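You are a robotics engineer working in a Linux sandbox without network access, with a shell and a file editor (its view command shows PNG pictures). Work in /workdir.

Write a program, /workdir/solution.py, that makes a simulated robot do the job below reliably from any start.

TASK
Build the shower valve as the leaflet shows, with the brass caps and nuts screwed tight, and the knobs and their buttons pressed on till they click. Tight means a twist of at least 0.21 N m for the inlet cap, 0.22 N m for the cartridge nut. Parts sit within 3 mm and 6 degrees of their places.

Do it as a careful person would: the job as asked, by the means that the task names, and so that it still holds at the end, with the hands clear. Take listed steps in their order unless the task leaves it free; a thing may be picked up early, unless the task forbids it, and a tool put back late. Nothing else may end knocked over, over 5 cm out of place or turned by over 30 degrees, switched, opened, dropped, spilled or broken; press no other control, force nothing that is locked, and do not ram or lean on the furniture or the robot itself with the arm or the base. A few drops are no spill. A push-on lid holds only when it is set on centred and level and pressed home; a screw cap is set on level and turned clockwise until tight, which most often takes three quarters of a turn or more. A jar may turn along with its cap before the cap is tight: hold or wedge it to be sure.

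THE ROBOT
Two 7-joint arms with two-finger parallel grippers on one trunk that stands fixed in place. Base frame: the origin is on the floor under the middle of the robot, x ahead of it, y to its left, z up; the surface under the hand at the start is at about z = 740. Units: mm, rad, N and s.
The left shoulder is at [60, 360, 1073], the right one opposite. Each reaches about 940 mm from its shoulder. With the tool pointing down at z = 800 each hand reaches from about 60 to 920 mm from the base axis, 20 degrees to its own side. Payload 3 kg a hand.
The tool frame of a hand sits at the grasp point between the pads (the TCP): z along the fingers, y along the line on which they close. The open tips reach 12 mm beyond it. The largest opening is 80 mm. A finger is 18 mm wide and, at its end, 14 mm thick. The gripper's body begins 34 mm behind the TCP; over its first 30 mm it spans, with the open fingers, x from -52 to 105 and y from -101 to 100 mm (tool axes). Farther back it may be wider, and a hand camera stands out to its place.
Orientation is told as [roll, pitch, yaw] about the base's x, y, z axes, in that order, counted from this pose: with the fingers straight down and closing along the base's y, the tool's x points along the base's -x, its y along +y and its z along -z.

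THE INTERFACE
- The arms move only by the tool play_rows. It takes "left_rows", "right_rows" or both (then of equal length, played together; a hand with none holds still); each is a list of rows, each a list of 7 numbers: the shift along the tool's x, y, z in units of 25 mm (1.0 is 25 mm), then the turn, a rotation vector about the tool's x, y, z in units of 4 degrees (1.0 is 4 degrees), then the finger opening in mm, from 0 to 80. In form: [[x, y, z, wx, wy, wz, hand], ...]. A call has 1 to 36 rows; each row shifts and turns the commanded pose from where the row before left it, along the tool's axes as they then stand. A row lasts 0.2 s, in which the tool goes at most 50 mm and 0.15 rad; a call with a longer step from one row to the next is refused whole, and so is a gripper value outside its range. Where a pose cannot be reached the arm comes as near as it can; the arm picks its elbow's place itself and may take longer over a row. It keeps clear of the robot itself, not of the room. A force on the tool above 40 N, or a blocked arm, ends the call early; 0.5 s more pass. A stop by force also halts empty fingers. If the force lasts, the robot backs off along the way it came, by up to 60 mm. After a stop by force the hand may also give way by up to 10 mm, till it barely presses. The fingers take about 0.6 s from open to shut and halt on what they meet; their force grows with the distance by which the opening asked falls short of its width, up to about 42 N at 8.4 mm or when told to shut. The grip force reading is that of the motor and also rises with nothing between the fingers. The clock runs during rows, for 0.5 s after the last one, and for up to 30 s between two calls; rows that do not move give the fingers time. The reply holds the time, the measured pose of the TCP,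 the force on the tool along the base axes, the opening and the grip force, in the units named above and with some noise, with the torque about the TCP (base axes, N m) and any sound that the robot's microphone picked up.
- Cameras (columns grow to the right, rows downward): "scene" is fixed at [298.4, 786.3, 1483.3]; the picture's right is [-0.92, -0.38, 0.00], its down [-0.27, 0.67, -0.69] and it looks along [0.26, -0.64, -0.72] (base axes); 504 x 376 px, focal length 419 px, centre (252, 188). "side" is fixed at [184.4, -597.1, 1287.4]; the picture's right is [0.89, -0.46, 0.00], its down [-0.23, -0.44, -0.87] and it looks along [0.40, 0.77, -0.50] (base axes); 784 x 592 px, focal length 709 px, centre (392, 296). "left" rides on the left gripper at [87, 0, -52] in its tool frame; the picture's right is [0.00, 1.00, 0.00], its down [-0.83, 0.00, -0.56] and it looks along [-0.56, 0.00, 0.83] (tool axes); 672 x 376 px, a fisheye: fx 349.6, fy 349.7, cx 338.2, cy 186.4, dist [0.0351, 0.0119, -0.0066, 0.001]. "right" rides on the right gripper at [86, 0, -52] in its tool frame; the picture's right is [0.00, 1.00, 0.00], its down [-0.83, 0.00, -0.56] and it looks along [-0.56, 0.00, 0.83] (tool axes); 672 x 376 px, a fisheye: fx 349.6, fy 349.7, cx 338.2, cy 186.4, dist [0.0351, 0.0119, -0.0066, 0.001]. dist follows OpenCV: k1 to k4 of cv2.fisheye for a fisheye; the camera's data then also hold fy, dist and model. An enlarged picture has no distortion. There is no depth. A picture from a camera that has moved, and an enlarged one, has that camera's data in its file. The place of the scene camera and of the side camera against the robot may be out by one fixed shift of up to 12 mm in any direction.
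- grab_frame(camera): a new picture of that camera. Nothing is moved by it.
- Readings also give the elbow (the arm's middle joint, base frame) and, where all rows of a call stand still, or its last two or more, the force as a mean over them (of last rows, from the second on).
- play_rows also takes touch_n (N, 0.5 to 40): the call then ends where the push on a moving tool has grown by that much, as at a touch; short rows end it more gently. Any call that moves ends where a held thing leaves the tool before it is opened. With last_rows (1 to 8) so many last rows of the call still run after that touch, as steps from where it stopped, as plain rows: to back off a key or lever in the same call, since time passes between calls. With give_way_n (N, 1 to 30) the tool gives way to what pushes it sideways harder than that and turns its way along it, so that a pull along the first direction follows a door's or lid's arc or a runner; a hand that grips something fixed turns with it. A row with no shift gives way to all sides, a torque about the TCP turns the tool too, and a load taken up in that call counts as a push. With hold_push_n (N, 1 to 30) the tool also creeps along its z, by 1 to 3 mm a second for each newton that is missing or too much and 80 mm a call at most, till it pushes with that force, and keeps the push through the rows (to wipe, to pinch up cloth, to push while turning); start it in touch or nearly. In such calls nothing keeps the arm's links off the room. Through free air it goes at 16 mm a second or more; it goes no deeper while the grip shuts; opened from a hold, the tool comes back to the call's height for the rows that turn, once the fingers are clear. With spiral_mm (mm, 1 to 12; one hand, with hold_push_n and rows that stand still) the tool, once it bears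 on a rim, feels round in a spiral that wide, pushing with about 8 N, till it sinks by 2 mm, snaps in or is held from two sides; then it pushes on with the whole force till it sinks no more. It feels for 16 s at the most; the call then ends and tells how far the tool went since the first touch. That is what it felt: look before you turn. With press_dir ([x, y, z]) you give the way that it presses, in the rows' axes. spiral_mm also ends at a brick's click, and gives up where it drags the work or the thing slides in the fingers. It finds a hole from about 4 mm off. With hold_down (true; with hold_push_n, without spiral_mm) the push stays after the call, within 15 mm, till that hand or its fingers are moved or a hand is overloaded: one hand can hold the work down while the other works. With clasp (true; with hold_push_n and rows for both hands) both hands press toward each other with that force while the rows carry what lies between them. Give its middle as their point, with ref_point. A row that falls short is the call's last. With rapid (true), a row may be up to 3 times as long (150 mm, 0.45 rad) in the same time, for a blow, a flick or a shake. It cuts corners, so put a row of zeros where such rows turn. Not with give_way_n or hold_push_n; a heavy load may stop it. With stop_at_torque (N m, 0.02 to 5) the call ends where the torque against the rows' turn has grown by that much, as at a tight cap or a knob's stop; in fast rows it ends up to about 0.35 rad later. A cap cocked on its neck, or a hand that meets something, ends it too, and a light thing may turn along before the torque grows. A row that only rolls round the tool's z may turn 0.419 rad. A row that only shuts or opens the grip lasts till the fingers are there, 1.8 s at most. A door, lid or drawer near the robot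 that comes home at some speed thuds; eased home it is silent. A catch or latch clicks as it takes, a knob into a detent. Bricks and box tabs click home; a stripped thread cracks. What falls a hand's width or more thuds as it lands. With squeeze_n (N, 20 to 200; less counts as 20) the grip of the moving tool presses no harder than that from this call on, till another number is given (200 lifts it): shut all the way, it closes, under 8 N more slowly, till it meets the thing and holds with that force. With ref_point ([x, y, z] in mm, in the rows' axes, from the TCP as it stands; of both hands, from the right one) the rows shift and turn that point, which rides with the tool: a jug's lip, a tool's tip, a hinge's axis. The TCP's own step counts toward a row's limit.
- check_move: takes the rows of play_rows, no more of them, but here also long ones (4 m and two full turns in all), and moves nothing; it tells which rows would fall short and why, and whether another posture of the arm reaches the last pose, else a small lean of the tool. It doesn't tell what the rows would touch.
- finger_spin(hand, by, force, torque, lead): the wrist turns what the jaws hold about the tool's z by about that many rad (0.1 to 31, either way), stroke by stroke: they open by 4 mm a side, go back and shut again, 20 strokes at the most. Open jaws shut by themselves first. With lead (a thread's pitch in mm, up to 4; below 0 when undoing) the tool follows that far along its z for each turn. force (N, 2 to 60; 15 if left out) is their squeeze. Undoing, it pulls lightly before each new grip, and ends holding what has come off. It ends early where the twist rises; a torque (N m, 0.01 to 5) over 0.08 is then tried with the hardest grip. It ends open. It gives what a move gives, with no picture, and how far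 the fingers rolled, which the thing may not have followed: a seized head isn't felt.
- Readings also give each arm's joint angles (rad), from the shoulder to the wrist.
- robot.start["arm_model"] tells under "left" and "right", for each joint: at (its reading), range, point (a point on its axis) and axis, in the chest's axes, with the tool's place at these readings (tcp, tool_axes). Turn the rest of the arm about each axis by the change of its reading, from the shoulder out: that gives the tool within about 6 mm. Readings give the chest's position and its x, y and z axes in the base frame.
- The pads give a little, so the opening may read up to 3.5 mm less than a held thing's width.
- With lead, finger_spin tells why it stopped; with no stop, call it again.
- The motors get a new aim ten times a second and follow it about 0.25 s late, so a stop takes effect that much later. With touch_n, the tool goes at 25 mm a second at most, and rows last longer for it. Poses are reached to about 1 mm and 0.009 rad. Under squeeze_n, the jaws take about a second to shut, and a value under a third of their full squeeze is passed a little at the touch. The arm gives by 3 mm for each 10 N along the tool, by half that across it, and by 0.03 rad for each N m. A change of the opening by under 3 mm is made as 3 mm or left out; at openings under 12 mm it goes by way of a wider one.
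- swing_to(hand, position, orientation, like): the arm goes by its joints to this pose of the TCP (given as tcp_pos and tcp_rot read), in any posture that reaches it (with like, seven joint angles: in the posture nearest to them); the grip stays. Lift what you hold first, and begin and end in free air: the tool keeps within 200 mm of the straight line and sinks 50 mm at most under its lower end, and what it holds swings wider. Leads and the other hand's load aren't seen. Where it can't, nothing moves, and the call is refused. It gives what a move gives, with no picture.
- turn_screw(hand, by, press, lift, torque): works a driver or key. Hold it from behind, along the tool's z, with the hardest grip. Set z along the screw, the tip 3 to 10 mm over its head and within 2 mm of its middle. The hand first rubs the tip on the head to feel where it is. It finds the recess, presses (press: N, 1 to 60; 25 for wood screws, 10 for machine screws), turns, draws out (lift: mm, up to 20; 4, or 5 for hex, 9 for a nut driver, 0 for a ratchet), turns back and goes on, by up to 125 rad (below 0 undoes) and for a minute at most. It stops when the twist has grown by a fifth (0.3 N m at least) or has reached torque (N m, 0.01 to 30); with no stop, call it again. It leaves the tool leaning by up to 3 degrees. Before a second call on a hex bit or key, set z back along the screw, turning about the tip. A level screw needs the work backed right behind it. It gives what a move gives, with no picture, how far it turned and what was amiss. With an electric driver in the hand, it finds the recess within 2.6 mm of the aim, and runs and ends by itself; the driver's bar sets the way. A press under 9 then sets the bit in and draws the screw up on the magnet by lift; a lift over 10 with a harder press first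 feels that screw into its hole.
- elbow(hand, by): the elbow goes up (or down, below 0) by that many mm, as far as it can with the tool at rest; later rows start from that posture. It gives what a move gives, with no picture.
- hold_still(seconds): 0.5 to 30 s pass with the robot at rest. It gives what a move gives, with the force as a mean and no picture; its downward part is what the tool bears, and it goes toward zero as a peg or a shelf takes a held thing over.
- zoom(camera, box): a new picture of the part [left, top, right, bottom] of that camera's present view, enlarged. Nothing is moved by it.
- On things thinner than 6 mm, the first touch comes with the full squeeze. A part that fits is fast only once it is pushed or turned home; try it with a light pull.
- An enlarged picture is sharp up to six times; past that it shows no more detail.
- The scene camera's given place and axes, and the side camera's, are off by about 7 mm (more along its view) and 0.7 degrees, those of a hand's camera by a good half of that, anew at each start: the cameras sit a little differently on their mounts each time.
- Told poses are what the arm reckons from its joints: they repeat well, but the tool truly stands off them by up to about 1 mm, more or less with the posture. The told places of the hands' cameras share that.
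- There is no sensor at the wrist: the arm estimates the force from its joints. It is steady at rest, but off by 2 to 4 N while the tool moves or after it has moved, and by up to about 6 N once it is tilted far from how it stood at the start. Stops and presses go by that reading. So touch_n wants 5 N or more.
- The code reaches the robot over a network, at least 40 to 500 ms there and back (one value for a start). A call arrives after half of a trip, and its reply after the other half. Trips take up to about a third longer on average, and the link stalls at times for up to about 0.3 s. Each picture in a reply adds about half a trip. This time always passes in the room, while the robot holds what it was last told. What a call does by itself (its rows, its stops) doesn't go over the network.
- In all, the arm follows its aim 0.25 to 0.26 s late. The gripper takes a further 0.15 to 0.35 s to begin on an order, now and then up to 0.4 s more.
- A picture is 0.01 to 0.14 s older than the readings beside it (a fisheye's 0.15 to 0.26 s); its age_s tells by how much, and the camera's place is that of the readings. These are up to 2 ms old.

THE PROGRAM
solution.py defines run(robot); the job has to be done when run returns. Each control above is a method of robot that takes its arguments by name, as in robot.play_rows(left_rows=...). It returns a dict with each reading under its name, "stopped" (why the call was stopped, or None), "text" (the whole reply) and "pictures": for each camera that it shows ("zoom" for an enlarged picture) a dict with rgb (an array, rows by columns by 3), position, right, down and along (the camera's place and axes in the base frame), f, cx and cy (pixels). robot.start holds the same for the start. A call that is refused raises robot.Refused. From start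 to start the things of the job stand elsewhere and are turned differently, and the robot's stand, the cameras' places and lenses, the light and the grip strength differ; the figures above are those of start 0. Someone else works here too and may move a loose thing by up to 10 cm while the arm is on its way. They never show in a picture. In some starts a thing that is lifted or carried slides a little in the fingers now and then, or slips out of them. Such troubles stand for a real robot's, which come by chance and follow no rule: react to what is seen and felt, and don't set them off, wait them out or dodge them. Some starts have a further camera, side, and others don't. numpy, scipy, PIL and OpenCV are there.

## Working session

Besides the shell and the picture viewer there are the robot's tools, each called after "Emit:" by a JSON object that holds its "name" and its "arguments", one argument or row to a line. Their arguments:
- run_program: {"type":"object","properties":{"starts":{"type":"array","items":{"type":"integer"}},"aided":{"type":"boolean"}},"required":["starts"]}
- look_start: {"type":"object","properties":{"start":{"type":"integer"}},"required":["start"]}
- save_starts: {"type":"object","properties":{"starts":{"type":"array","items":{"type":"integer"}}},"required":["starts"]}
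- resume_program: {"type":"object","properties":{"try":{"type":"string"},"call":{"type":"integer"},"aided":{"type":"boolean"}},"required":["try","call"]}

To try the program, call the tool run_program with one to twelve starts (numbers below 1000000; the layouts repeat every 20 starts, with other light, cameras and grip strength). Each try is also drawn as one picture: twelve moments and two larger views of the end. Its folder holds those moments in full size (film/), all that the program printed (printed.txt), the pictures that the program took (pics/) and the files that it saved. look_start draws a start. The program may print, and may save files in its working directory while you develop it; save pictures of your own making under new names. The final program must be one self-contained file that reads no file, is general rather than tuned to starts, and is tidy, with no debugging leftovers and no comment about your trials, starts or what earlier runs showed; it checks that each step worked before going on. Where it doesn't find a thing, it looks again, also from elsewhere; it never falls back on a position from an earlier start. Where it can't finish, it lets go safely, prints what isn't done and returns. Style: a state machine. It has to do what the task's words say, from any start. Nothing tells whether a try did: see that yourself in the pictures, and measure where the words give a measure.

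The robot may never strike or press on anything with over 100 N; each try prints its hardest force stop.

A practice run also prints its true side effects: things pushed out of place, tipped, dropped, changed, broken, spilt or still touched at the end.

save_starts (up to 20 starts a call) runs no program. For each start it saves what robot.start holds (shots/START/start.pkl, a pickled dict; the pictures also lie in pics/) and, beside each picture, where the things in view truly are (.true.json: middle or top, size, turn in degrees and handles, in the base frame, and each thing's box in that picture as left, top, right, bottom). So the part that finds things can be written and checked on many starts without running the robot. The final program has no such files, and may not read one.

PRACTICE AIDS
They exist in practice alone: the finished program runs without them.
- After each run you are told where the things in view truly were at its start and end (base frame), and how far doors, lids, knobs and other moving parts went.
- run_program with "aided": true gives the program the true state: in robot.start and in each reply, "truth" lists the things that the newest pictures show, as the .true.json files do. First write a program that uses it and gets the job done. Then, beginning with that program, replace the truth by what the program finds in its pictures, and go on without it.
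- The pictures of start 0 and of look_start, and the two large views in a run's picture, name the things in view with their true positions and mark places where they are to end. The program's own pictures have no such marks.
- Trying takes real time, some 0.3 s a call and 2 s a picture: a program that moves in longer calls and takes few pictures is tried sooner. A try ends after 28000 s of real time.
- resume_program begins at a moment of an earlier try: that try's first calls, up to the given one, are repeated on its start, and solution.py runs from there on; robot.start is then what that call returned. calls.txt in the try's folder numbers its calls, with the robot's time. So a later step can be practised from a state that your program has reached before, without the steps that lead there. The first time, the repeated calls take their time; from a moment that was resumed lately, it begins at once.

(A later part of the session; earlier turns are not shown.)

```bash
cd /workdir && ls && wc -l src/*.py && cat build.sh && cat dev/exp.sh && cat dev/x6.py && cat dev/tail.py
```

```text
__pycache__
build.sh
dev
pics
runs
shots
solution.py
src
start0
truth0.py
  201 src/a_model.py
  333 src/b_vision.py
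  267 src/c_arm.py
  232 src/d_bench.py
  666 src/e_job.py
 1699 total
#!/bin/bash
# build.sh dev [resume.pkl] | final
cd /workdir
cat src/*.py > solution.py
if [ "$1" = dev ]; then cat dev/tail.py >> solution.py; sed -i 's/^        print(f"fitted: /        L(f"fitted: /' solution.py
 [ -n "$2" ] && sed -i "s#^RESUME = None#RESUME = '$(realpath $2)'#" solution.py; fi
python3 -m py_compile solution.py && wc -l solution.py
#!/bin/bash
# exp.sh file : src + dev logging + an experiment that defines go(job)
cd /workdir; ./build.sh dev $2 >/dev/null; cat $1 >> solution.py; sed -i 's/^    job.run()$/    go(job)/' solution.py; python3 -m py_compile solution.py

def overview(s):
    a = s.arm; a.opening = 80.0
    s.hover(s.bench.port(s.port, 160) + [0, 55 * a.sign, 0], s.bench.valve_yaw - a.sign * np.pi / 2)
    return a.look_wide()

def go(job):
    """The whole job, but the hand lets go of parts on the move."""
    import random
    rnd = random.Random(int(sum(_P.job.arm.robot.start["right_tcp_pos"]) * 10) + SEED); count = {}; carry = Job.carry; sight = Job.sight; back = {}
    def sighting(s):
        n = len(s.bench.fitted)
        if n not in back: overview(s); back[n] = (s.arm, _P.n)
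        return sight(s)
    def dropping_carry(s):
        n = len(s.bench.fitted)
        if count.get(n, 0) >= REPEAT or n not in STEPS: return carry(s)
        count[n] = count.get(n, 0) + 1; a = s.arm
        def dropping(*goals, step, turn, rest):
            poses = a.path(goals, step, turn); N = len(poses)
            k = max(2, N - 1 - rnd.randint(1, 6)) if rnd.random() < 0.7 else rnd.randint(2, max(2, N - 8))
            if N > 33: a.play(poses[:N - 33]); poses = poses[N - 33:]; k = max(0, k - (N - 33))
            rows = a.rows; w = a.width + 9
            a.rows = lambda p: [r[:6] + [w if i >= k else 0.0] for i, r in enumerate(rows(p))]
            try: a.play((poses + [poses[-1]] * 3)[:k + 3])
            finally: del a.rows
            a.open(w); a.play([a.pose.raised(40)]); a.shut(); at = poses[k]; a.robot.hold_still(seconds=4)
            _P.drop = f"{s.kind.name[:14]:14} {s.port:4} row {len(poses) - k}/{N} at {((at.position - s.seat) @ turn_z(s.bench.valve_yaw))[:2].round()} foot {at.position[2] - s.tcp_height(0):.0f}"
            _P.drop_at = at.position; s.setbacks = 0; raise Setback("practice drop")
        a.move = dropping
        try: return carry(s)
        finally: del a.move
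    near = Job.search_near
    def searching(s):
        if not getattr(_P, "drop", None): return near(s)
        others = [t.foot for t in s.bench.loose if t.kind is s.kind] + [s.bench.port(p) for k, p in s.bench.fitted if k is s.kind]; seen = {}; zoom = Arm.zoom
        def z(a, box):
            v = zoom(a, box)
            for t in _P.truth:
                if t["name"] == s.kind.name and all(np.hypot(*(np.array(t["centre"]) - o)[:2]) > 8 for o in others): seen["t"] = t
            return v
        Arm.zoom = z
        try:
            r = near(s); lost = s.kind in s.missing()
            if lost: s.use(back[len(s.bench.fitted)][0]); overview(s)
        finally: Arm.zoom = zoom
        t = seen.get("t")
        L("    DROP", _P.drop, "->", t and ((np.array(t["centre"]) - s.bench.port(s.port)).round(), "moved", (np.array(t["centre"]) - _P.drop_at)[:2].round(), "tilt", t["tilt"]), f"LOST back {back[len(s.bench.fitted)][1]} now {_P.n}" if lost else ""); _P.drop = None
        if lost and t and abs(t["centre"][0] - s.bench.valve[0]) < 70 and abs(t["centre"][1] - s.bench.valve[1]) < 160: return State.FINISH
        return r
    whole = Job.search_all
    def all_(s):
        r = whole(s)
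        if s.kind in s.missing(): L("    DROP gone"); s.bench.fitted.append((s.kind, s.port)); s.begin_step(); return State.CHOOSE
        return r
    Job.carry, Job.sight, Job.search_near, Job.search_all = dropping_carry, sighting, searching, all_
    global print
    def print(*a): L("PRINT", *a)
    Job.run(job)
SEED, REPEAT, STEPS = 0, 1, (0, 1, 2, 3, 4, 5, 6, 7, 8, 9, 10, 11, 13, 14, 16)


# ======== dev logging (not part of the final program)
import time as _time, pickle as _pickle, builtins as _b, traceback as _tb
np.set_printoptions(precision=2, suppress=True, linewidth=220)
_LOG = open("log.txt", "w", buffering=1)
def L(*a): _b.print(*a, file=_LOG)
def print(*a):
    L("PRINT", *a)
    if not str(a[0]).startswith("not done"): _b.print(f"[{_P.n}]", *(str(x)[:150] for x in a))
class _P:
    n = 0; clock = 0; job = None; truth = []
class _Proxy:
    def __init__(s, r): s._r = r; s.start = r.start; s.Refused = r.Refused
    def __getattr__(s, name):
        f = getattr(s._r, name)
        def g(**k):
            _P.n += 1
            r = f(**k); _P.clock = r.get("clock", _P.clock); _P.last = r
            if name == "check_move":
                if "fall short" in r["text"]: L(f"  {_P.n} check_move short", r["text"][:150])
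            elif name == "zoom":
                _P.truth = r.get("truth", []); a = _P.job.arm
                L(f"  {_P.n} zoom {k['box']} tcp={a.measured.position} cmd-meas={a.pose.position - a.measured.position}")
            else:
                h = k.get("hand") or ("left" if "left_rows" in k else "right")
                o = {a: b for a, b in k.items() if not a.endswith("_rows") and a not in ("like", "hand")}
                extra = [l for l in r["text"].split("\n") if (not l.startswith(("left", "right", "chest", "clock")) or "out of reach" in l) and "topped" not in l and "stops so far" not in l]
                L(f"  {_P.n} t={r['clock']} {name[:5]} {h[0]} n={len(k.get(h + '_rows', []))} {o} p={r[h + '_tcp_pos']} r={r[h + '_tcp_rot']} F={r[h + '_wrist_force']} Tz={r[h + '_ft_torque'][2]} w={r[h + '_grip_width']} g={r[h + '_grasp_force']} q={[round(x, 1) for x in r[h + '_joint angles']]}", (r["stopped"] or "").replace("the force on the tool changed by as much as was asked", "TOUCH").split("; the comm")[0].replace("stopped in ", "")[:170], extra or "")
            return r
        return g
def _near(name, p):
    T = [t for t in _P.truth if t["name"] == name]
    if not T: return None
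    t = min(T, key=lambda t: np.hypot(t["centre"][0] - p[0], t["centre"][1] - p[1]))
    return np.array(t["centre"]) - p, t["tilt"], t["yaw"], t["foot_top_z"]
def _wrap(name, show):
    f = globals()[name]
    def g(*a, **k):
        r = f(*a, **k); L("   ", name, *show(r, *a)); return r
    globals()[name] = g
_wrap("calibrate", lambda r, v, *a: (len(v), r[0][:3], r[0][3:] * 1000, r[1], r[2] * 1000, r[3]))
_wrap("match", lambda r, *a: r)
_wrap("recognise", lambda r, v, e, *a: (e.kind.name, r and (r.foot, round(r.yaw, 2), round(r.tilt, 1)), "truth-found", _near(e.kind.name, (r or e).middle)))
_held = Job.held_state
def _h(s):
    r = _held(s); c = s.arm.measured.position + s.arm.measured_axes @ s.grasp.axes.T @ (s.thing.middle - s.grasp.position)
    L("    held", s.kind.name, r, "truth-exp", _near(s.kind.name, c)); return r
Job.held_state = _h
_zoom = Arm.zoom
def _z(s, box):
    v = _zoom(s, box)
    _pickle.dump(dict(tcp=s.measured.position, side=s.side, mount=s.mount, mat=s.mat, truth=_P.truth, state=_P.state, step=len(_P.job.bench.fitted), thing=_P.job.thing and (_P.job.thing.kind.name, _P.job.thing.foot, _P.job.thing.yaw, _P.job.thing.tilt), axes=s.measured_axes, cam={k: x for k, x in _P.last["pictures"]["zoom"].items() if k != "rgb"}), open(f"z{_P.n:04d}.pkl", "wb"))
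    return v
Arm.zoom = _z
def _state(name):
    f = getattr(Job, name)
    def g(s):
        _P.state = name; L(name.upper(), len(s.bench.fitted), "call", _P.n); t = _time.process_time()
        _pickle.dump((name, s.bench.valve, s.bench.valve_yaw, s.bench.board, s.bench.table, s.bench.rest and (s.bench.rest.foot, s.bench.rest.yaw), [(x.kind.name, x.foot, x.yaw, x.tilt) for x in s.bench.loose], len(s.bench.fitted), [(a.mount, a.mat) for a in s.arms], s.lost_at), open(f"s{_P.n:04d}.pkl", "wb")) if name == "choose" else None
        r = f(s)
        if name in ("calibrate", "search_near", "search_all"): L("    loose", "missing", [k.name for k in s.missing()], [(x.kind.name[:9], x.foot[:2].round()) for x in s.bench.loose])
        if name == "choose" and r in (State.PICK, State.SIGHT): L("    ", s.thing.kind.name, s.arm.side, s.thing.foot, "yaw %.2f pitch %.2f" % (s.grasp.yaw, s.grasp.pitch), "gap %.0f" % s.bench.clearance(s.grasp, jaw_gap(s.thing, s.grasp.yaw), s.thing), "cpu %.1f" % (_time.process_time() - t))
        if name in ("calibrate", "search_near", "search_all") and s.suspects: L("    suspects", [(x.kind.name[:9], x.foot[:2].round()) for x in s.suspects])
        if name == "search_valve" and r is State.RESCUE: L("    rescue at", (s.grasp.position - [0, 0, TIP] - s.bench.port(s.port)), "yaw %.2f opening %.0f" % (s.grasp.yaw, s.arm.opening), "truth-found", _near(s.kind.name, s.grasp.position - [0, 0, TIP]))
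        return r
    setattr(Job, name, g)
for _s in State:
    if _s is not State.DONE: _state(_s.name.lower())
RESUME = None
def run(robot):
    px = _Proxy(robot)
    if RESUME:
        _lens = _pickle.load(open(RESUME.rsplit("/", 1)[0] + "/lens.pkl", "rb"))
        px.start = dict(robot.start, pictures=_lens)
    _pickle.dump({h: {k: v for k, v in px.start["pictures"][h].items() if k != "rgb"} for h in ("left", "right")}, open("lens.pkl", "wb"))
    job = _P.job = Job(px)
    if RESUME:
        K = {k.name: k for k, _ in LEAFLET}; K["other"] = CHECK_VALVE; b = job.bench
        _, b.valve, b.valve_yaw, b.board, b.table, rest, loose, n, cal, job.lost_at = _pickle.load(open(RESUME, "rb"))
        b.rest = rest and Thing(PLATE, *rest); b.loose = [Thing(K[k], *x) if k != PLATE.name else b.rest for k, *x in loose]; b.fitted = list(LEAFLET[:n])
        for a, (m, c) in zip(job.arms, cal): a.mount, a.mat = m, c
        job.survey = lambda: (job.arms[0].rise(), job.arms[1].rise(), State.CHOOSE)[2]
    job.run()
    _b.print("fitted", len(job.bench.fitted), "calls", _P.n, "clock", _P.clock)
```

```bash
cd /workdir && cat src/e_job.py
```

```text
# ---------------------------------------------------------------- the job

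AREA = Grid((190, -720), (980, 760), 2.0)
STATIONS = [(290, 540), (450, 540), (610, 540), (760, 540), (760, 320), (610, 320), (450, 320), (290, 320),
            (290, 100), (450, 100), (610, 100), (750, 100)]     # of the left hand; the right one's are opposite
SURVEY_HEIGHT = 1060.0
LEAN_UP, LEAN_DOWN = 0.9, -0.58                                 # the hand's steepest pitches at the table
LEANS = (0.0, 0.26, -0.26, 0.55, LEAN_DOWN, LEAN_UP)
SAG = 15.0                                                      # how much lower a part may hang once it has slid
LEAD = 1.5                                                      # of the threads
TRIES = 14                                                      # setbacks that one step may have


class State(Enum):
    SURVEY = auto()
    CALIBRATE = auto()
    CHOOSE = auto()
    SEARCH_NEAR = auto()
    SEARCH_VALVE = auto()
    SEARCH_ALL = auto()
    EXAMINE = auto()
    SIGHT = auto()
    PICK = auto()
    RESCUE = auto()
    SET_ASIDE = auto()
    CARRY = auto()
    INSERT = auto()
    PRESS = auto()
    SCREW = auto()
    CHECK = auto()
    RETAKE = auto()
    RECOVER = auto()
    FINISH = auto()
    DONE = auto()


def off_table(pose):
    """A pose, raised if need be so that the finger tips clear the table."""
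    return pose.at_height(max(pose.position[2], TABLE + 1.5 + TIP * np.cos(pose.pitch) + 9 * abs(np.sin(pose.pitch))))


def by_its_ends(thing, yaw):
    return thing.tilt == LYING and abs(np.sin(yaw - thing.yaw)) > 0.7


def grasp_pose(thing, yaw, pitch):
    kind = thing.kind
    pads = thing.foot + [0, 0, kind.grip_at + 5] if thing.tilt == UPRIGHT else thing.middle
    if by_its_ends(thing, yaw):
        pads = pads + (kind.height / 2 - kind.middle) * thing.axes[:, 2]
    return off_table(Pose.placing(np.array([0, 0, TIP - 5]), pads, yaw, pitch))


def gaze_pose(point, yaw, pitch=0.0):
    return Pose.placing(GAZE, point, yaw, pitch)


def gaze_point(thing, yaw):
    """Where to look so that a thing is wholly in the picture."""
    return thing.middle + (50 if thing.kind is PLATE else 25 * (thing.tilt == LYING)) * Pose(thing.foot, yaw).axes[:, 0]


def grip_width(thing, yaw):
    if thing.tilt == LYING:
        return thing.kind.height if by_its_ends(thing, yaw) else 2 * thing.kind.radius
    return thing.kind.grip_width


def jaw_gap(thing, yaw):
    return min(80.0, grip_width(thing, yaw) + 14)


def rights(thing, yaw, pitch):
    """Whether swinging the hand from this grasp to its other steepest pitch turns a tipped thing towards upright."""
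    if thing.tilt == LYING:
        return pitch == {1: LEAN_UP, -1: LEAN_DOWN}.get(round(np.cos(yaw - thing.yaw)))
    return thing.tilt == INVERTED and pitch in (LEAN_UP, LEAN_DOWN)


class Job:
    """The state machine. Each state is a method that does its work and returns the next state."""

    def __init__(self, robot):
        self.arms = [Arm(robot, "left"), Arm(robot, "right")]
        self.bench = Bench()
        self.views = {}         # of the first survey, for each arm
        self.suspects = []      # what may be a part that was not found standing upright
        self.thing = None       # the part that is being fetched, as it stood when it was taken
        self.grasp = None
        self.begin_step()

    def begin_step(self):
        self.seat = None        # where the part has to go, as the working arm saw it
        self.taken = False      # the part has been lifted and not put down again
        self.entered = False    # it has gone into its seat
        self.tight = False
        self.foot = None        # the height at which it was last felt on its seat
        self.in_hand = None     # the grip's width and the part's place in the picture when it was taken
        self.lost_at = None     # where it was last known to be
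        self.backdrop = None    # an arm and its picture of the valve before the part was brought
        self.ruled_out = []     # what was taken for it, and turned out to be something else
        self.failed_grasps = []
        self.slides = 0
        self.retakes = 0
        self.setbacks = 0

    def run(self):
        state = State.SURVEY
        while state is not State.DONE:
            try:
                state = getattr(self, state.name.lower())()
            except (Setback, self.arm.robot.Refused) as trouble:
                print(f"{state.name}: {trouble}")
                self.setbacks += 1
                if state is State.FINISH:
                    break
                state = State.RECOVER if self.setbacks <= TRIES else State.FINISH
        for kind, port in LEAFLET[len(self.bench.fitted):]:
            print(f"not done: {kind.name} on {port}")

    @property
    def kind(self):
        return LEAFLET[len(self.bench.fitted)][0]

    @property
    def port(self):
        return LEAFLET[len(self.bench.fitted)][1]

    @property
    def hold(self):
        """The middle of the held part in tool axes."""
        return self.grasp.axes.T @ (self.thing.middle - self.grasp.position)

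    @property
    def holding(self):
        return self.taken and self.arm.opening == 0 and self.arm.width > 5

    def grips(self, thing, yaw):
        """Whether the grip is as wide as it has to be round a thing."""
        return -4.5 - 6 * (thing.tilt != UPRIGHT) < self.arm.width - grip_width(thing, yaw) < 1.5

    def foot_height(self):
        return self.arm.measured.position[2] - self.tcp_height(0)

    def tcp_height(self, foot):
        return TABLE + foot + self.kind.middle + self.hold[2]

    def missing(self):
        """The kinds that are still needed and whose place is not known."""
        kinds = [kind for kind, _ in LEAFLET[len(self.bench.fitted):]]
        for thing in self.bench.loose + [self.thing] * self.taken:
            kinds.remove(thing.kind)
        return kinds

    def use(self, arm):
        """Makes an arm the working one and gets the other out of its way."""
        if arm is not self.arm:
            self.seat = None
        for other in self.arms:
            if other is not arm and np.linalg.norm(other.pose.position - other.home.position) > 1:
                self.arm = other
                other.travel(other.home, rest=1)
        self.arm = arm

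    # -------- finding things

    def overlook(self, arm, places):
        """Wide pictures from those of the places that the arm reaches."""
        self.use(arm)
        views = []
        for place in places:
            pose = Pose(np.array([*place, SURVEY_HEIGHT]), 0.0)
            if arm.reaches(*arm.way_to(pose)):
                arm.travel(pose, rest=2)
                views.append(arm.look_wide())
        return views

    def overlook_all(self):
        return {arm: self.overlook(arm, [(x, y * arm.sign) for x, y in STATIONS]) for arm in self.arms}

    def survey(self):
        self.views = self.overlook_all()
        for arm, views in self.views.items():
            arm.mat = mat_colour(views)
            for view in views:
                view.mat = arm.mat
        if not self.bench.survey_valve(sum(self.views.values(), []), AREA):
            raise Setback("the valve is not to be seen")
        return State.CALIBRATE

    def calibrate(self):
        """Each camera looks at the valve from all sides, which tells how it sits on its mount."""
        bench, found = self.bench, []
        for arm in reversed(self.arms):
            self.use(arm)
            point = bench.valve + turn_z(bench.valve_yaw) @ [-15, 35 * arm.sign, 35]
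            views = list(self.views[arm])
            for turn, yaw in enumerate(np.linspace(*arm.yaw_range(point), 7)):
                pose = gaze_pose(point, yaw).raised(90 * (turn % 3 == 1))
                if arm.reaches(*arm.way_to(pose)):
                    arm.travel(pose, rest=2)
                    views.append(arm.look(point, 70))
            arm.mount, valve, yaw, share = calibrate(views, bench.valve, bench.valve_yaw)
            if share < 0.3:
                raise Setback(f"the {arm.side} camera's pictures do not fit the valve")
            found.append([*valve, yaw])
        bench.valve, bench.valve_yaw = np.mean(found, axis=0)[:3], np.mean(found, axis=0)[3]
        views, self.views = sum(self.views.values(), []), {}
        bench.survey_table(views, AREA)
        self.take_stock(views)
        return State.CHOOSE

    def take_stock(self, views):
        if views:
            self.bench.forget(views)
            self.bench.survey_parts(views, AREA, self.missing(), self.ruled_out)
            self.suspects = self.bench.suspects(views, AREA, self.missing())

    def search_near(self):
        """Looks for the part round the place where it last was."""
        place, self.lost_at = self.lost_at, None
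        arm = min(self.arms, key=lambda a: np.linalg.norm(a.shoulder - place) - 150 * (a is self.arm))
        self.take_stock(self.overlook(arm, [(np.clip(place[0] + ahead, 270, 750), place[1] + aside)
                                            for ahead, aside in ((-130, 0), (-40, 60), (50, 0), (-40, -60))]))
        return State.CHOOSE

    def overview(self):
        """A wide picture of the valve round the present port, always taken from the same place."""
        arm = self.arm
        arm.opening = 80.0
        self.hover(self.bench.port(self.port, 160) + [0, 55 * arm.sign, 0], self.bench.valve_yaw - arm.sign * np.pi / 2)
        return arm.look_wide()

    def pinches(self, cover):
        """(cost, pose, opening) of the ways to take whatever covers some places, each as deep as the valve allows."""
        arm, kind, middle = self.arm, self.kind, cover.mean(axis=0)
        low, high = arm.yaw_range(middle)
        yaws = self.bench.valve_yaw + np.arange(-24, 25) * np.pi / 12
        for yaw, aside in product(yaws[(yaws > low) & (yaws < high)], (0, -4, 4, -8, 8)):
            near, far = np.percentile(cover @ turn_z(yaw), (2, 98), axis=0)
            width = np.clip(far[1] - near[1], min(kind.height, 2 * kind.radius), 64)
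            level = Pose(turn_z(yaw) @ ((near + far) / 2 + [aside, 0, TIP]), yaw)
            failures = sum(abs(failed.yaw - yaw) < 0.4 for _, failed in self.failed_grasps)
            for lift in range(-18, int(kind.middle), 3):
                pose = off_table(level.raised(lift))
                if all(self.bench.clearance(pose, width + extra) > 2.5 for extra in (-3, 16)):
                    if arm.leeway(pose, pose.at_height(TRAVEL)) > 6:
                        yield max(lift, -9) + abs(aside) / 2 + width / 4 + 6 * failures, pose, width + 16
                    break

    def search_valve(self):
        """Looks whether the part has come to lie on the valve."""
        if self.backdrop is not None:
            arm, before = self.backdrop
            self.use(arm)
            cover = self.bench.intruder(before, self.overview(), self.kind)
            options = [] if cover is None else list(self.pinches(cover))
            if options:
                _, self.grasp, arm.opening = min(options, key=lambda option: option[0])
                return State.RESCUE
        return State.SEARCH_ALL

    def search_all(self):
        self.take_stock(sum(self.overlook_all().values(), []))
        self.ruled_out, self.setbacks = [], self.setbacks + 3
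        return State.CHOOSE if self.setbacks <= TRIES else State.FINISH

    def examine(self):
        """Takes a close look at the next suspect."""
        guess = self.suspects.pop(0)
        if guess.kind in self.missing() and self.bench.has_room(guess):
            for arm in sorted(self.arms, key=lambda arm: arm is not self.arm):
                for yaw in np.mean(arm.yaw_range(guess.foot)) + np.array([0.8, -0.8, 2.3, -2.3]) * arm.sign:
                    point = guess.middle + 25 * Pose(guess.middle, yaw).axes[:, 0]
                    if self.lookout(arm, point, yaw):
                        self.use(arm)
                        self.hover(point, yaw)
                        thing = recognise(arm.look(guess.middle, guess.kind.height / 2 + 28), guess)
                        self.bench.loose += [thing] if thing and self.bench.has_room(thing) else []
                        return State.CHOOSE
        return State.CHOOSE

    def lookout(self, arm, point, yaw):
        """The pose with the least lean from which an arm can look down on a point; None if there is none."""
        poses = (gaze_pose(point, yaw, pitch) for pitch in (0.0, 0.26, -0.26, 0.52))
        return next((pose for pose in poses
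                     if arm.leeway(pose, pose.at_height(TRAVEL)) > 3 and self.bench.clearance(pose, 80) > 10), None)

    def hover(self, point, yaw):
        pose = self.lookout(self.arm, point, yaw)
        if pose is None:
            raise Setback("the place cannot be looked at")
        self.arm.travel(pose, rest=2)

    # -------- planning

    def seat_yaw(self, arm):
        """A screwed part starts with the wrist wound back; all else is held across the valve."""
        if self.kind.fixing is Fixing.SCREWED:
            return arm.yaw_range(self.bench.port(self.port))[1]
        return self.bench.valve_yaw - arm.sign * np.pi / 2

    def serves(self, arm):
        """Whether an arm can fit the present part."""
        seat, yaw = self.bench.port(self.port, self.kind.seat), self.seat_yaw(arm)
        poses = gaze_pose(seat + [0, 0, 30], yaw), Pose(seat + [0, 0, TIP + self.kind.grip_at], yaw)
        return arm.leeway(*poses) > 8

    def advances(self, thing, arm, pose):
        """Whether a grasp gets a thing to its seat or nearer upright, rather than only to a better spot."""
        if thing.tilt == UPRIGHT:
            return pose.pitch == 0 and self.serves(arm)
        return rights(thing, pose.yaw, pose.pitch)

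    def awkwardness(self, thing, arm, pose):
        """The cost of having the hand round a thing in this pose; infinite where it cannot be."""
        leeway = arm.leeway(pose, pose.raised(100), pose.at_height(TRAVEL))
        gap = self.bench.clearance(pose, jaw_gap(thing, pose.yaw), thing) if leeway > 6 else 0
        failures = sum(other is arm and failed.pitch == pose.pitch and abs(failed.yaw - pose.yaw) < 0.6
                       for other, failed in self.failed_grasps)
        return max(0, 14 - gap) ** 2 / 6 + max(0, 100 - leeway) / 50 + 3 * failures if gap > 2.5 else np.inf

    def grasps(self, thing, detours=True):
        """(cost, arm, pose) of the ways to take a thing; without detours, only those that advance the job."""
        period = np.pi if thing.kind is PLATE else np.pi / 2 if thing.tilt == LYING else np.pi / 12
        yaws = thing.yaw + (np.pi / 2 if thing.kind is PLATE else 0) + period * np.arange(-48, 49)
        for arm in self.arms:
            low, high = arm.yaw_range(thing.foot)
            for pitch in LEANS:
                for yaw in yaws[(yaws > low) & (yaws < high)]:
                    pose = grasp_pose(thing, yaw, pitch)
                    detour = 0 if self.advances(thing, arm, pose) else 10 + 8 * abs(pitch)
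< truncated lines 336-372 >
...tate.PICK
        bench.loose = [thing for thing in bench.loose if thing not in things]
        raise Setback(f"no hand can get at the {self.kind.name}")

    # -------- fetching a part

    def seat_outline(self, view):
        """The edges that tell where the present part has to go."""
        bench, kind = self.bench, self.kind
        if kind in (RED_BUTTON, BLUE_BUTTON):
            return placed(part_outline(BLACK_KNOB), bench.port(self.port, BLACK_KNOB.seat))
        if kind in (PLATE, STOP_RING, BLACK_KNOB, CHROME_KNOB):
            names = ("TEMP", "FLOW") if kind is PLATE else (self.port,)
            return joined([placed(outline(SLEEVE.circles[:2]), bench.port(name, SLEEVE.seat)) for name in names])
        bare = [name for name in LABEL_HALF if all(port != name for _, port in bench.fitted)]
        return placed(valve_edges(view, bench.valve, bench.valve_yaw, bare), bench.valve, bench.valve_yaw)

    def sight(self):
        """Looks at the seat with the hand turned as it will be when it fits the part."""
        arm, kind = self.arm, self.kind
        seat, yaw = self.bench.port(self.port, kind.seat), self.seat_yaw(arm)
        self.backdrop = self.backdrop or (arm, self.overview())
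        arm.opening = 80.0
        self.hover(seat + (40 * Pose(seat, yaw).axes[:, 0] if kind is PLATE else 0), yaw)
        view = arm.look(seat, 32 if kind.seat > 75 else 62)
        shift, share = match(view, self.seat_outline(view), 3)
        if share < 0.3:
            raise Setback(f"the seat of the {kind.name} is not to be seen")
        self.seat = seat + shift
        return State.PICK

    def held_state(self):
        """The width of the grip and how far down the camera's picture the held part shows, in mm; NaN if it does not."""
        arm = self.arm
        turn = arm.measured_axes @ self.grasp.axes.T
        points, tangents = self.thing.place(part_outline(self.kind))
        points, tangents = (points - self.grasp.position) @ turn.T + arm.measured.position, tangents @ turn.T
        view = arm.look(points.mean(axis=0), self.kind.radius + 14)
        shown, shifts = view.shows(view.project(points)), level_shifts(6, 0.2)
        shift, fit = best_shift(view, points[shown], tangents[shown], shifts[abs(shifts[:, 0]) < 1.1] @ view.axes.T, 0.2)
        return np.array([arm.width, shift @ view.axes[:, 1] if fit > 0.25 else np.nan])

    def inspect(self):
        """Takes a close look at the chosen part and fits the grasp to how it really stands."""
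        arm, expected, kind = self.arm, self.thing, self.thing.kind
        self.hover(gaze_point(expected, self.grasp.yaw), self.grasp.yaw)
        thing = recognise(arm.look(expected.middle, 130 if kind is PLATE else kind.height / 2 + 28), expected)
        self.bench.loose.remove(expected)
        self.lost_at = expected.foot
        if thing is None:
            self.ruled_out.append(expected)
            raise Setback(f"the {kind.name} is not where it was")
        self.thing, self.grasp = thing, grasp_pose(thing, self.grasp.yaw + thing.yaw - expected.yaw, self.grasp.pitch)
        if thing.tilt != expected.tilt or abs(thing.yaw - expected.yaw) > 0.5 or np.isinf(
                self.awkwardness(thing, arm, self.grasp)):
            self.bench.loose.append(thing)
            raise Setback(f"the {kind.name} has to be taken in another way")

    def pick(self):
        arm, kind = self.arm, self.thing.kind
        arm.opening = jaw_gap(self.thing, self.grasp.yaw)
        self.failed_grasps.append((arm, self.grasp))
        self.inspect()
        thing, planned = self.thing, self.grasp
        arm.move(planned.at_height(arm.pose.position[2]), planned.raised(70))
        if arm.feel_down(planned.position[2], 0, step=4):
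            raise Setback(f"the hand met something on its way to the {kind.name}")
        arm.shut()
        if not self.grips(thing, planned.yaw):
            arm.open(jaw_gap(thing, planned.yaw))
            raise Setback(f"the fingers did not find the {kind.name}")
        self.failed_grasps, self.ruled_out = [], []
        self.taken, self.grasp, across = True, replace(planned, position=arm.measured.position), planned.axes[:, 1]
        thing.foot = thing.foot + across * (across @ (self.grasp.position - planned.position))
        if not self.goes_to_seat():
            return State.SET_ASIDE
        self.in_hand = self.held_state()
        return State.CARRY

    def rescue(self):
        """Takes the part off the valve, to put it on the mat where it can be seen how it lies."""
        arm, kind = self.arm, self.kind
        self.failed_grasps.append((arm, self.grasp))
        self.lost_at = self.grasp.position
        arm.travel(self.grasp.at_height(TRAVEL))
        arm.feel_down(self.grasp.position[2], 0)
        arm.shut(24)
        if arm.width < 5:
            arm.open(kind.grip_width)
            raise Setback(f"the fingers did not find the {kind.name} on the valve")
        self.taken, self.grasp, self.ruled_out = True, arm.measured, []
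        self.thing = Thing(kind, self.grasp.position - [0, 0, TIP + SAG])
        return State.SET_ASIDE

    def bring(self, goal):
        """Carries the held part to a pose, round other things if it can and no higher over them than is safe."""
        arm = self.arm
        vias = (replace(goal, position=on_table(place, 50))
                for place in self.bench.bypasses(arm.pose.position, goal.position, self.thing.kind.radius + 15))
        via = next((via for via in vias if arm.leeway(via) > 10), goal)
        way = [arm.pose] + arm.path(arm.way_across(arm.pose, via)[1:] + arm.way_across(via, goal)[1:], 22.0, 0.13)
        load = (self.thing.hull() - self.grasp.position) @ self.grasp.axes
        way = self.bench.skim(way, arm.width, load, 75 if self.missing() else 11)
        arm.move(*way, goal, step=42.0, turn=0.135, rest=2)

    def lay_down(self, spot, yaw):
        """The pose that puts the held part on a spot, turned towards upright if it can be, and how it then stands."""
        thing, pitch = self.thing, self.grasp.pitch
        after = Thing(thing.kind, spot, thing.yaw + yaw - self.grasp.yaw, thing.tilt)
        if rights(thing, self.grasp.yaw, pitch):
            after = Thing(thing.kind, spot, yaw + np.pi * (pitch == LEAN_DOWN), thing.tilt - LYING)
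            pitch = LEAN_UP + LEAN_DOWN - pitch
        return off_table(Pose.placing(self.hold, after.middle, yaw, pitch)), after

    def places_aside(self):
        """(pose, thing) for the places where the held part can be put down and well be taken again."""
        arm, kind = self.arm, self.thing.kind
        if kind is PLATE and self.thing.foot[2] < TABLE + 20:
            yield self.grasp, self.thing
        halfway = (arm.pose.position + self.bench.port(self.port)) / 2
        for spot in self.bench.free_spots(halfway, 135 if kind is PLATE else kind.radius + 45):
            for yaw in sorted(np.linspace(*arm.yaw_range(spot), 13), key=lambda yaw: abs(yaw - arm.pose.yaw)):
                pose, after = self.lay_down(spot, yaw)
                if self.awkwardness(after, arm, pose) < 5:
                    if any(cost < 4 for cost, _, _ in self.grasps(after, detours=False)):
                        yield pose, after
                    elif after.tilt != LYING:
                        break

    def set_aside(self):
        arm = self.arm
        for (pose, after), _ in zip(self.places_aside(), range(20)):
            if arm.reaches(*arm.way_to(pose)):
                break
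        else:
            raise Setback("there is no free spot on the table")
        self.bring(pose.raised(16))
        arm.feel_down(pose.position[2], SAG + 8)
        arm.open(jaw_gap(after, pose.yaw) + 4)
        self.taken = False
        self.bench.loose.append(after)
        arm.rise()
        return State.CHOOSE

    # -------- fitting it

    def carry(self):
        above = Pose.placing(self.hold, self.seat, self.seat_yaw(self.arm))
        self.bring(above.at_height(self.tcp_height(self.bench.stack_top(self.port) + 6)))
        steady = np.abs(self.held_state() - self.in_hand) < (1.5, 0.9)
        if not steady[0] or not steady[1] and self.slides < 3:
            self.slides, self.grasp = self.slides + 1, self.grasp.raised(SAG)
            raise Setback(f"the {self.kind.name} has slid in the fingers")
        return State.INSERT

    def insert(self):
        """Lowers the part, and feels round for its seat if it lands on a rim."""
        arm, kind = self.arm, self.kind
        arm.feel_down(self.tcp_height(kind.seat), 3)
        for width in (3, 5):
            centred = np.hypot(*(arm.measured.position + arm.measured_axes @ self.hold - self.seat)[:2]) < 4
            if self.foot_height() > kind.entered and centred and self.grips(self.thing, 0):
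                arm.spiral(width, 10)
                arm.feel_down(self.tcp_height(kind.seat), 3)
        if self.foot_height() > kind.entered:
            raise Setback(f"the {kind.name} does not go in")
        self.entered = True
        if kind.fixing is Fixing.LAID and self.foot_height() < kind.seat + 1.5:
            return State.CHECK
        return State.SCREW if kind.fixing is Fixing.SCREWED else State.PRESS

    def is_home(self, foot):
        fixed = {Fixing.CLICKED: "snap" in self.arm.sounds or "click" in self.arm.sounds, Fixing.SCREWED: self.tight}
        return fixed.get(self.kind.fixing, True) and abs(foot - self.kind.seat) < 1.8

    def press(self):
        """Twisting keeps a round part from jamming in its bore; a knob or a button goes on straight."""
        kind = self.kind
        twist = 0.0 if kind.fixing is Fixing.CLICKED or kind is PLATE else 0.3
        for force in (10,) if kind.fixing is Fixing.LAID else (14, 24, 30, 30, 30):
            self.arm.push(force, twist)
            if not self.holding or force == 30 and self.is_home(self.foot_height()):
                break
        return State.CHECK

    def wind_back(self, yaw, squeeze):
        """Lets go of a screwed part, turns back and takes it anew."""
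        arm, kind = self.arm, self.kind
        held_at = arm.measured.at_height(max(arm.measured.position[2], self.tcp_height(kind.seat))).position
        arm.release(kind.grip_width + 9)
        arm.roll(arm.pose.yaw - yaw, 0.41)
        arm.move(replace(arm.pose, position=arm.pose.position + (held_at - arm.measured.position) * [0.6, 0.6, 1]))
        arm.open(kind.grip_width + 2)
        arm.shut(squeeze)

    def tighten(self):
        """Turns on slowly with the hardest grip; returns whether the part held against the twist that is asked."""
        arm = self.arm
        low, high = arm.yaw_range(self.seat)
        for twist, angle in ((0.25, 0.5), (0.38, 0.8), (0.25, 0.4)):
            self.wind_back((low + high) / 2, 200)
            stop = arm.roll(angle, 0.04, LEAD, stop_at_torque=twist)
            if twist < 0.3 and "torque" not in (stop or ""):
                return False
        return True

    def screw(self):
        arm = self.arm
        low, high = arm.yaw_range(self.seat)
        if self.tight:      # yet not home: it is cocked, and is undone first
            self.tight = False
            self.wind_back(low, 200)
            arm.roll(low - high, 0.2, LEAD, stop_at_torque=0.8)
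        arm.roll(arm.pose.yaw - low, 0.2, hold_push_n=7, stop_at_torque=0.3)
        for stroke in range(8):
            self.wind_back(high, 24)
            stop = arm.roll(high - low, 0.3, LEAD, stop_at_torque=0.25)
            if (stop or stroke >= 3) and self.tighten():
                self.tight = True
                return State.CHECK
        raise Setback(f"the {self.kind.name} does not get tight")

    def check(self):
        """Lets go and feels for the part's top; a part that is pressed on gets more force till it is home."""
        arm, kind = self.arm, self.kind
        top = TABLE + kind.seat + kind.height + TIP
        start = top + 12 + max(0.0, self.foot_height() - kind.seat)
        arm.release(kind.grip_width + 9)
        arm.move(arm.pose.at_height(start), step=15)
        arm.move(Pose(np.array([*self.seat[:2], start]), arm.pose.yaw if self.entered else self.seat_yaw(arm)))
        arm.open(kind.straddle)
        pressed = self.entered and kind.fixing in (Fixing.PRESSED, Fixing.CLICKED)
        for force in (TOUCH, 20, 30, 38) if pressed else (TOUCH, 12):
            arm.feel_down(top, 5 + 0.4 * force, force)
            self.foot = arm.measured.position[2] - top + kind.seat
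            if self.is_home(self.foot) or self.foot < kind.seat - 1.8:
                break
        arm.rise()
        if self.is_home(self.foot):
            print(f"fitted: {kind.name} on {self.port}")
            self.bench.fitted.append((kind, self.port))
            arm.sounds = ""
            self.begin_step()
            return State.CHOOSE
        if not kind.seat < self.foot < kind.entered or self.retakes == 3:
            self.taken, self.entered, self.tight, self.retakes = False, False, False, 0
            self.lost_at = self.seat if self.foot < kind.seat else None
            raise Setback(f"the {kind.name} is not on its seat")
        print(f"the {kind.name} is not home yet, {self.foot - kind.seat:.1f} mm over its seat")
        self.retakes += 1
        return State.RETAKE

    def retake(self):
        """Takes hold again of a part that is in its seat without being home."""
        arm, kind = self.arm, self.kind
        self.thing = Thing(kind, on_table(self.seat, self.foot), self.bench.valve_yaw)
        self.grasp = grasp_pose(self.thing, self.seat_yaw(arm), 0.0)
        self.entered, arm.opening = True, jaw_gap(self.thing, self.grasp.yaw)
        arm.travel(self.grasp.raised(kind.height + 4))
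        if arm.feel_down(self.grasp.position[2], 0):
            raise Setback(f"the hand met something beside the {kind.name}")
        arm.open(kind.grip_width + 2)
        arm.shut()
        if not self.grips(self.thing, 0):
            raise Setback(f"the fingers did not find the {kind.name} on its seat")
        return State.INSERT

    # -------- setbacks and the end

    def recover(self):
        arm = self.arm
        if self.holding and not self.entered:
            self.seat = None
            return State.SET_ASIDE
        if self.taken and self.thing.kind is self.kind and self.seat is not None:
            if np.hypot(*(arm.measured.position - self.seat)[:2]) < 40:
                return State.CHECK
        if self.taken:
            self.taken, self.lost_at = False, arm.measured.position
        arm.rise()
        return State.SURVEY if self.bench.table is None else State.CHOOSE

    def finish(self):
        arm = self.arm
        if self.holding and not self.entered:
            self.set_aside()
        elif self.holding:
            arm.release(arm.width + 9)
        arm.rise()
        arm.move(arm.pose.at_height(SURVEY_HEIGHT))
        return State.DONE


def run(robot):
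    Job(robot).run()
```

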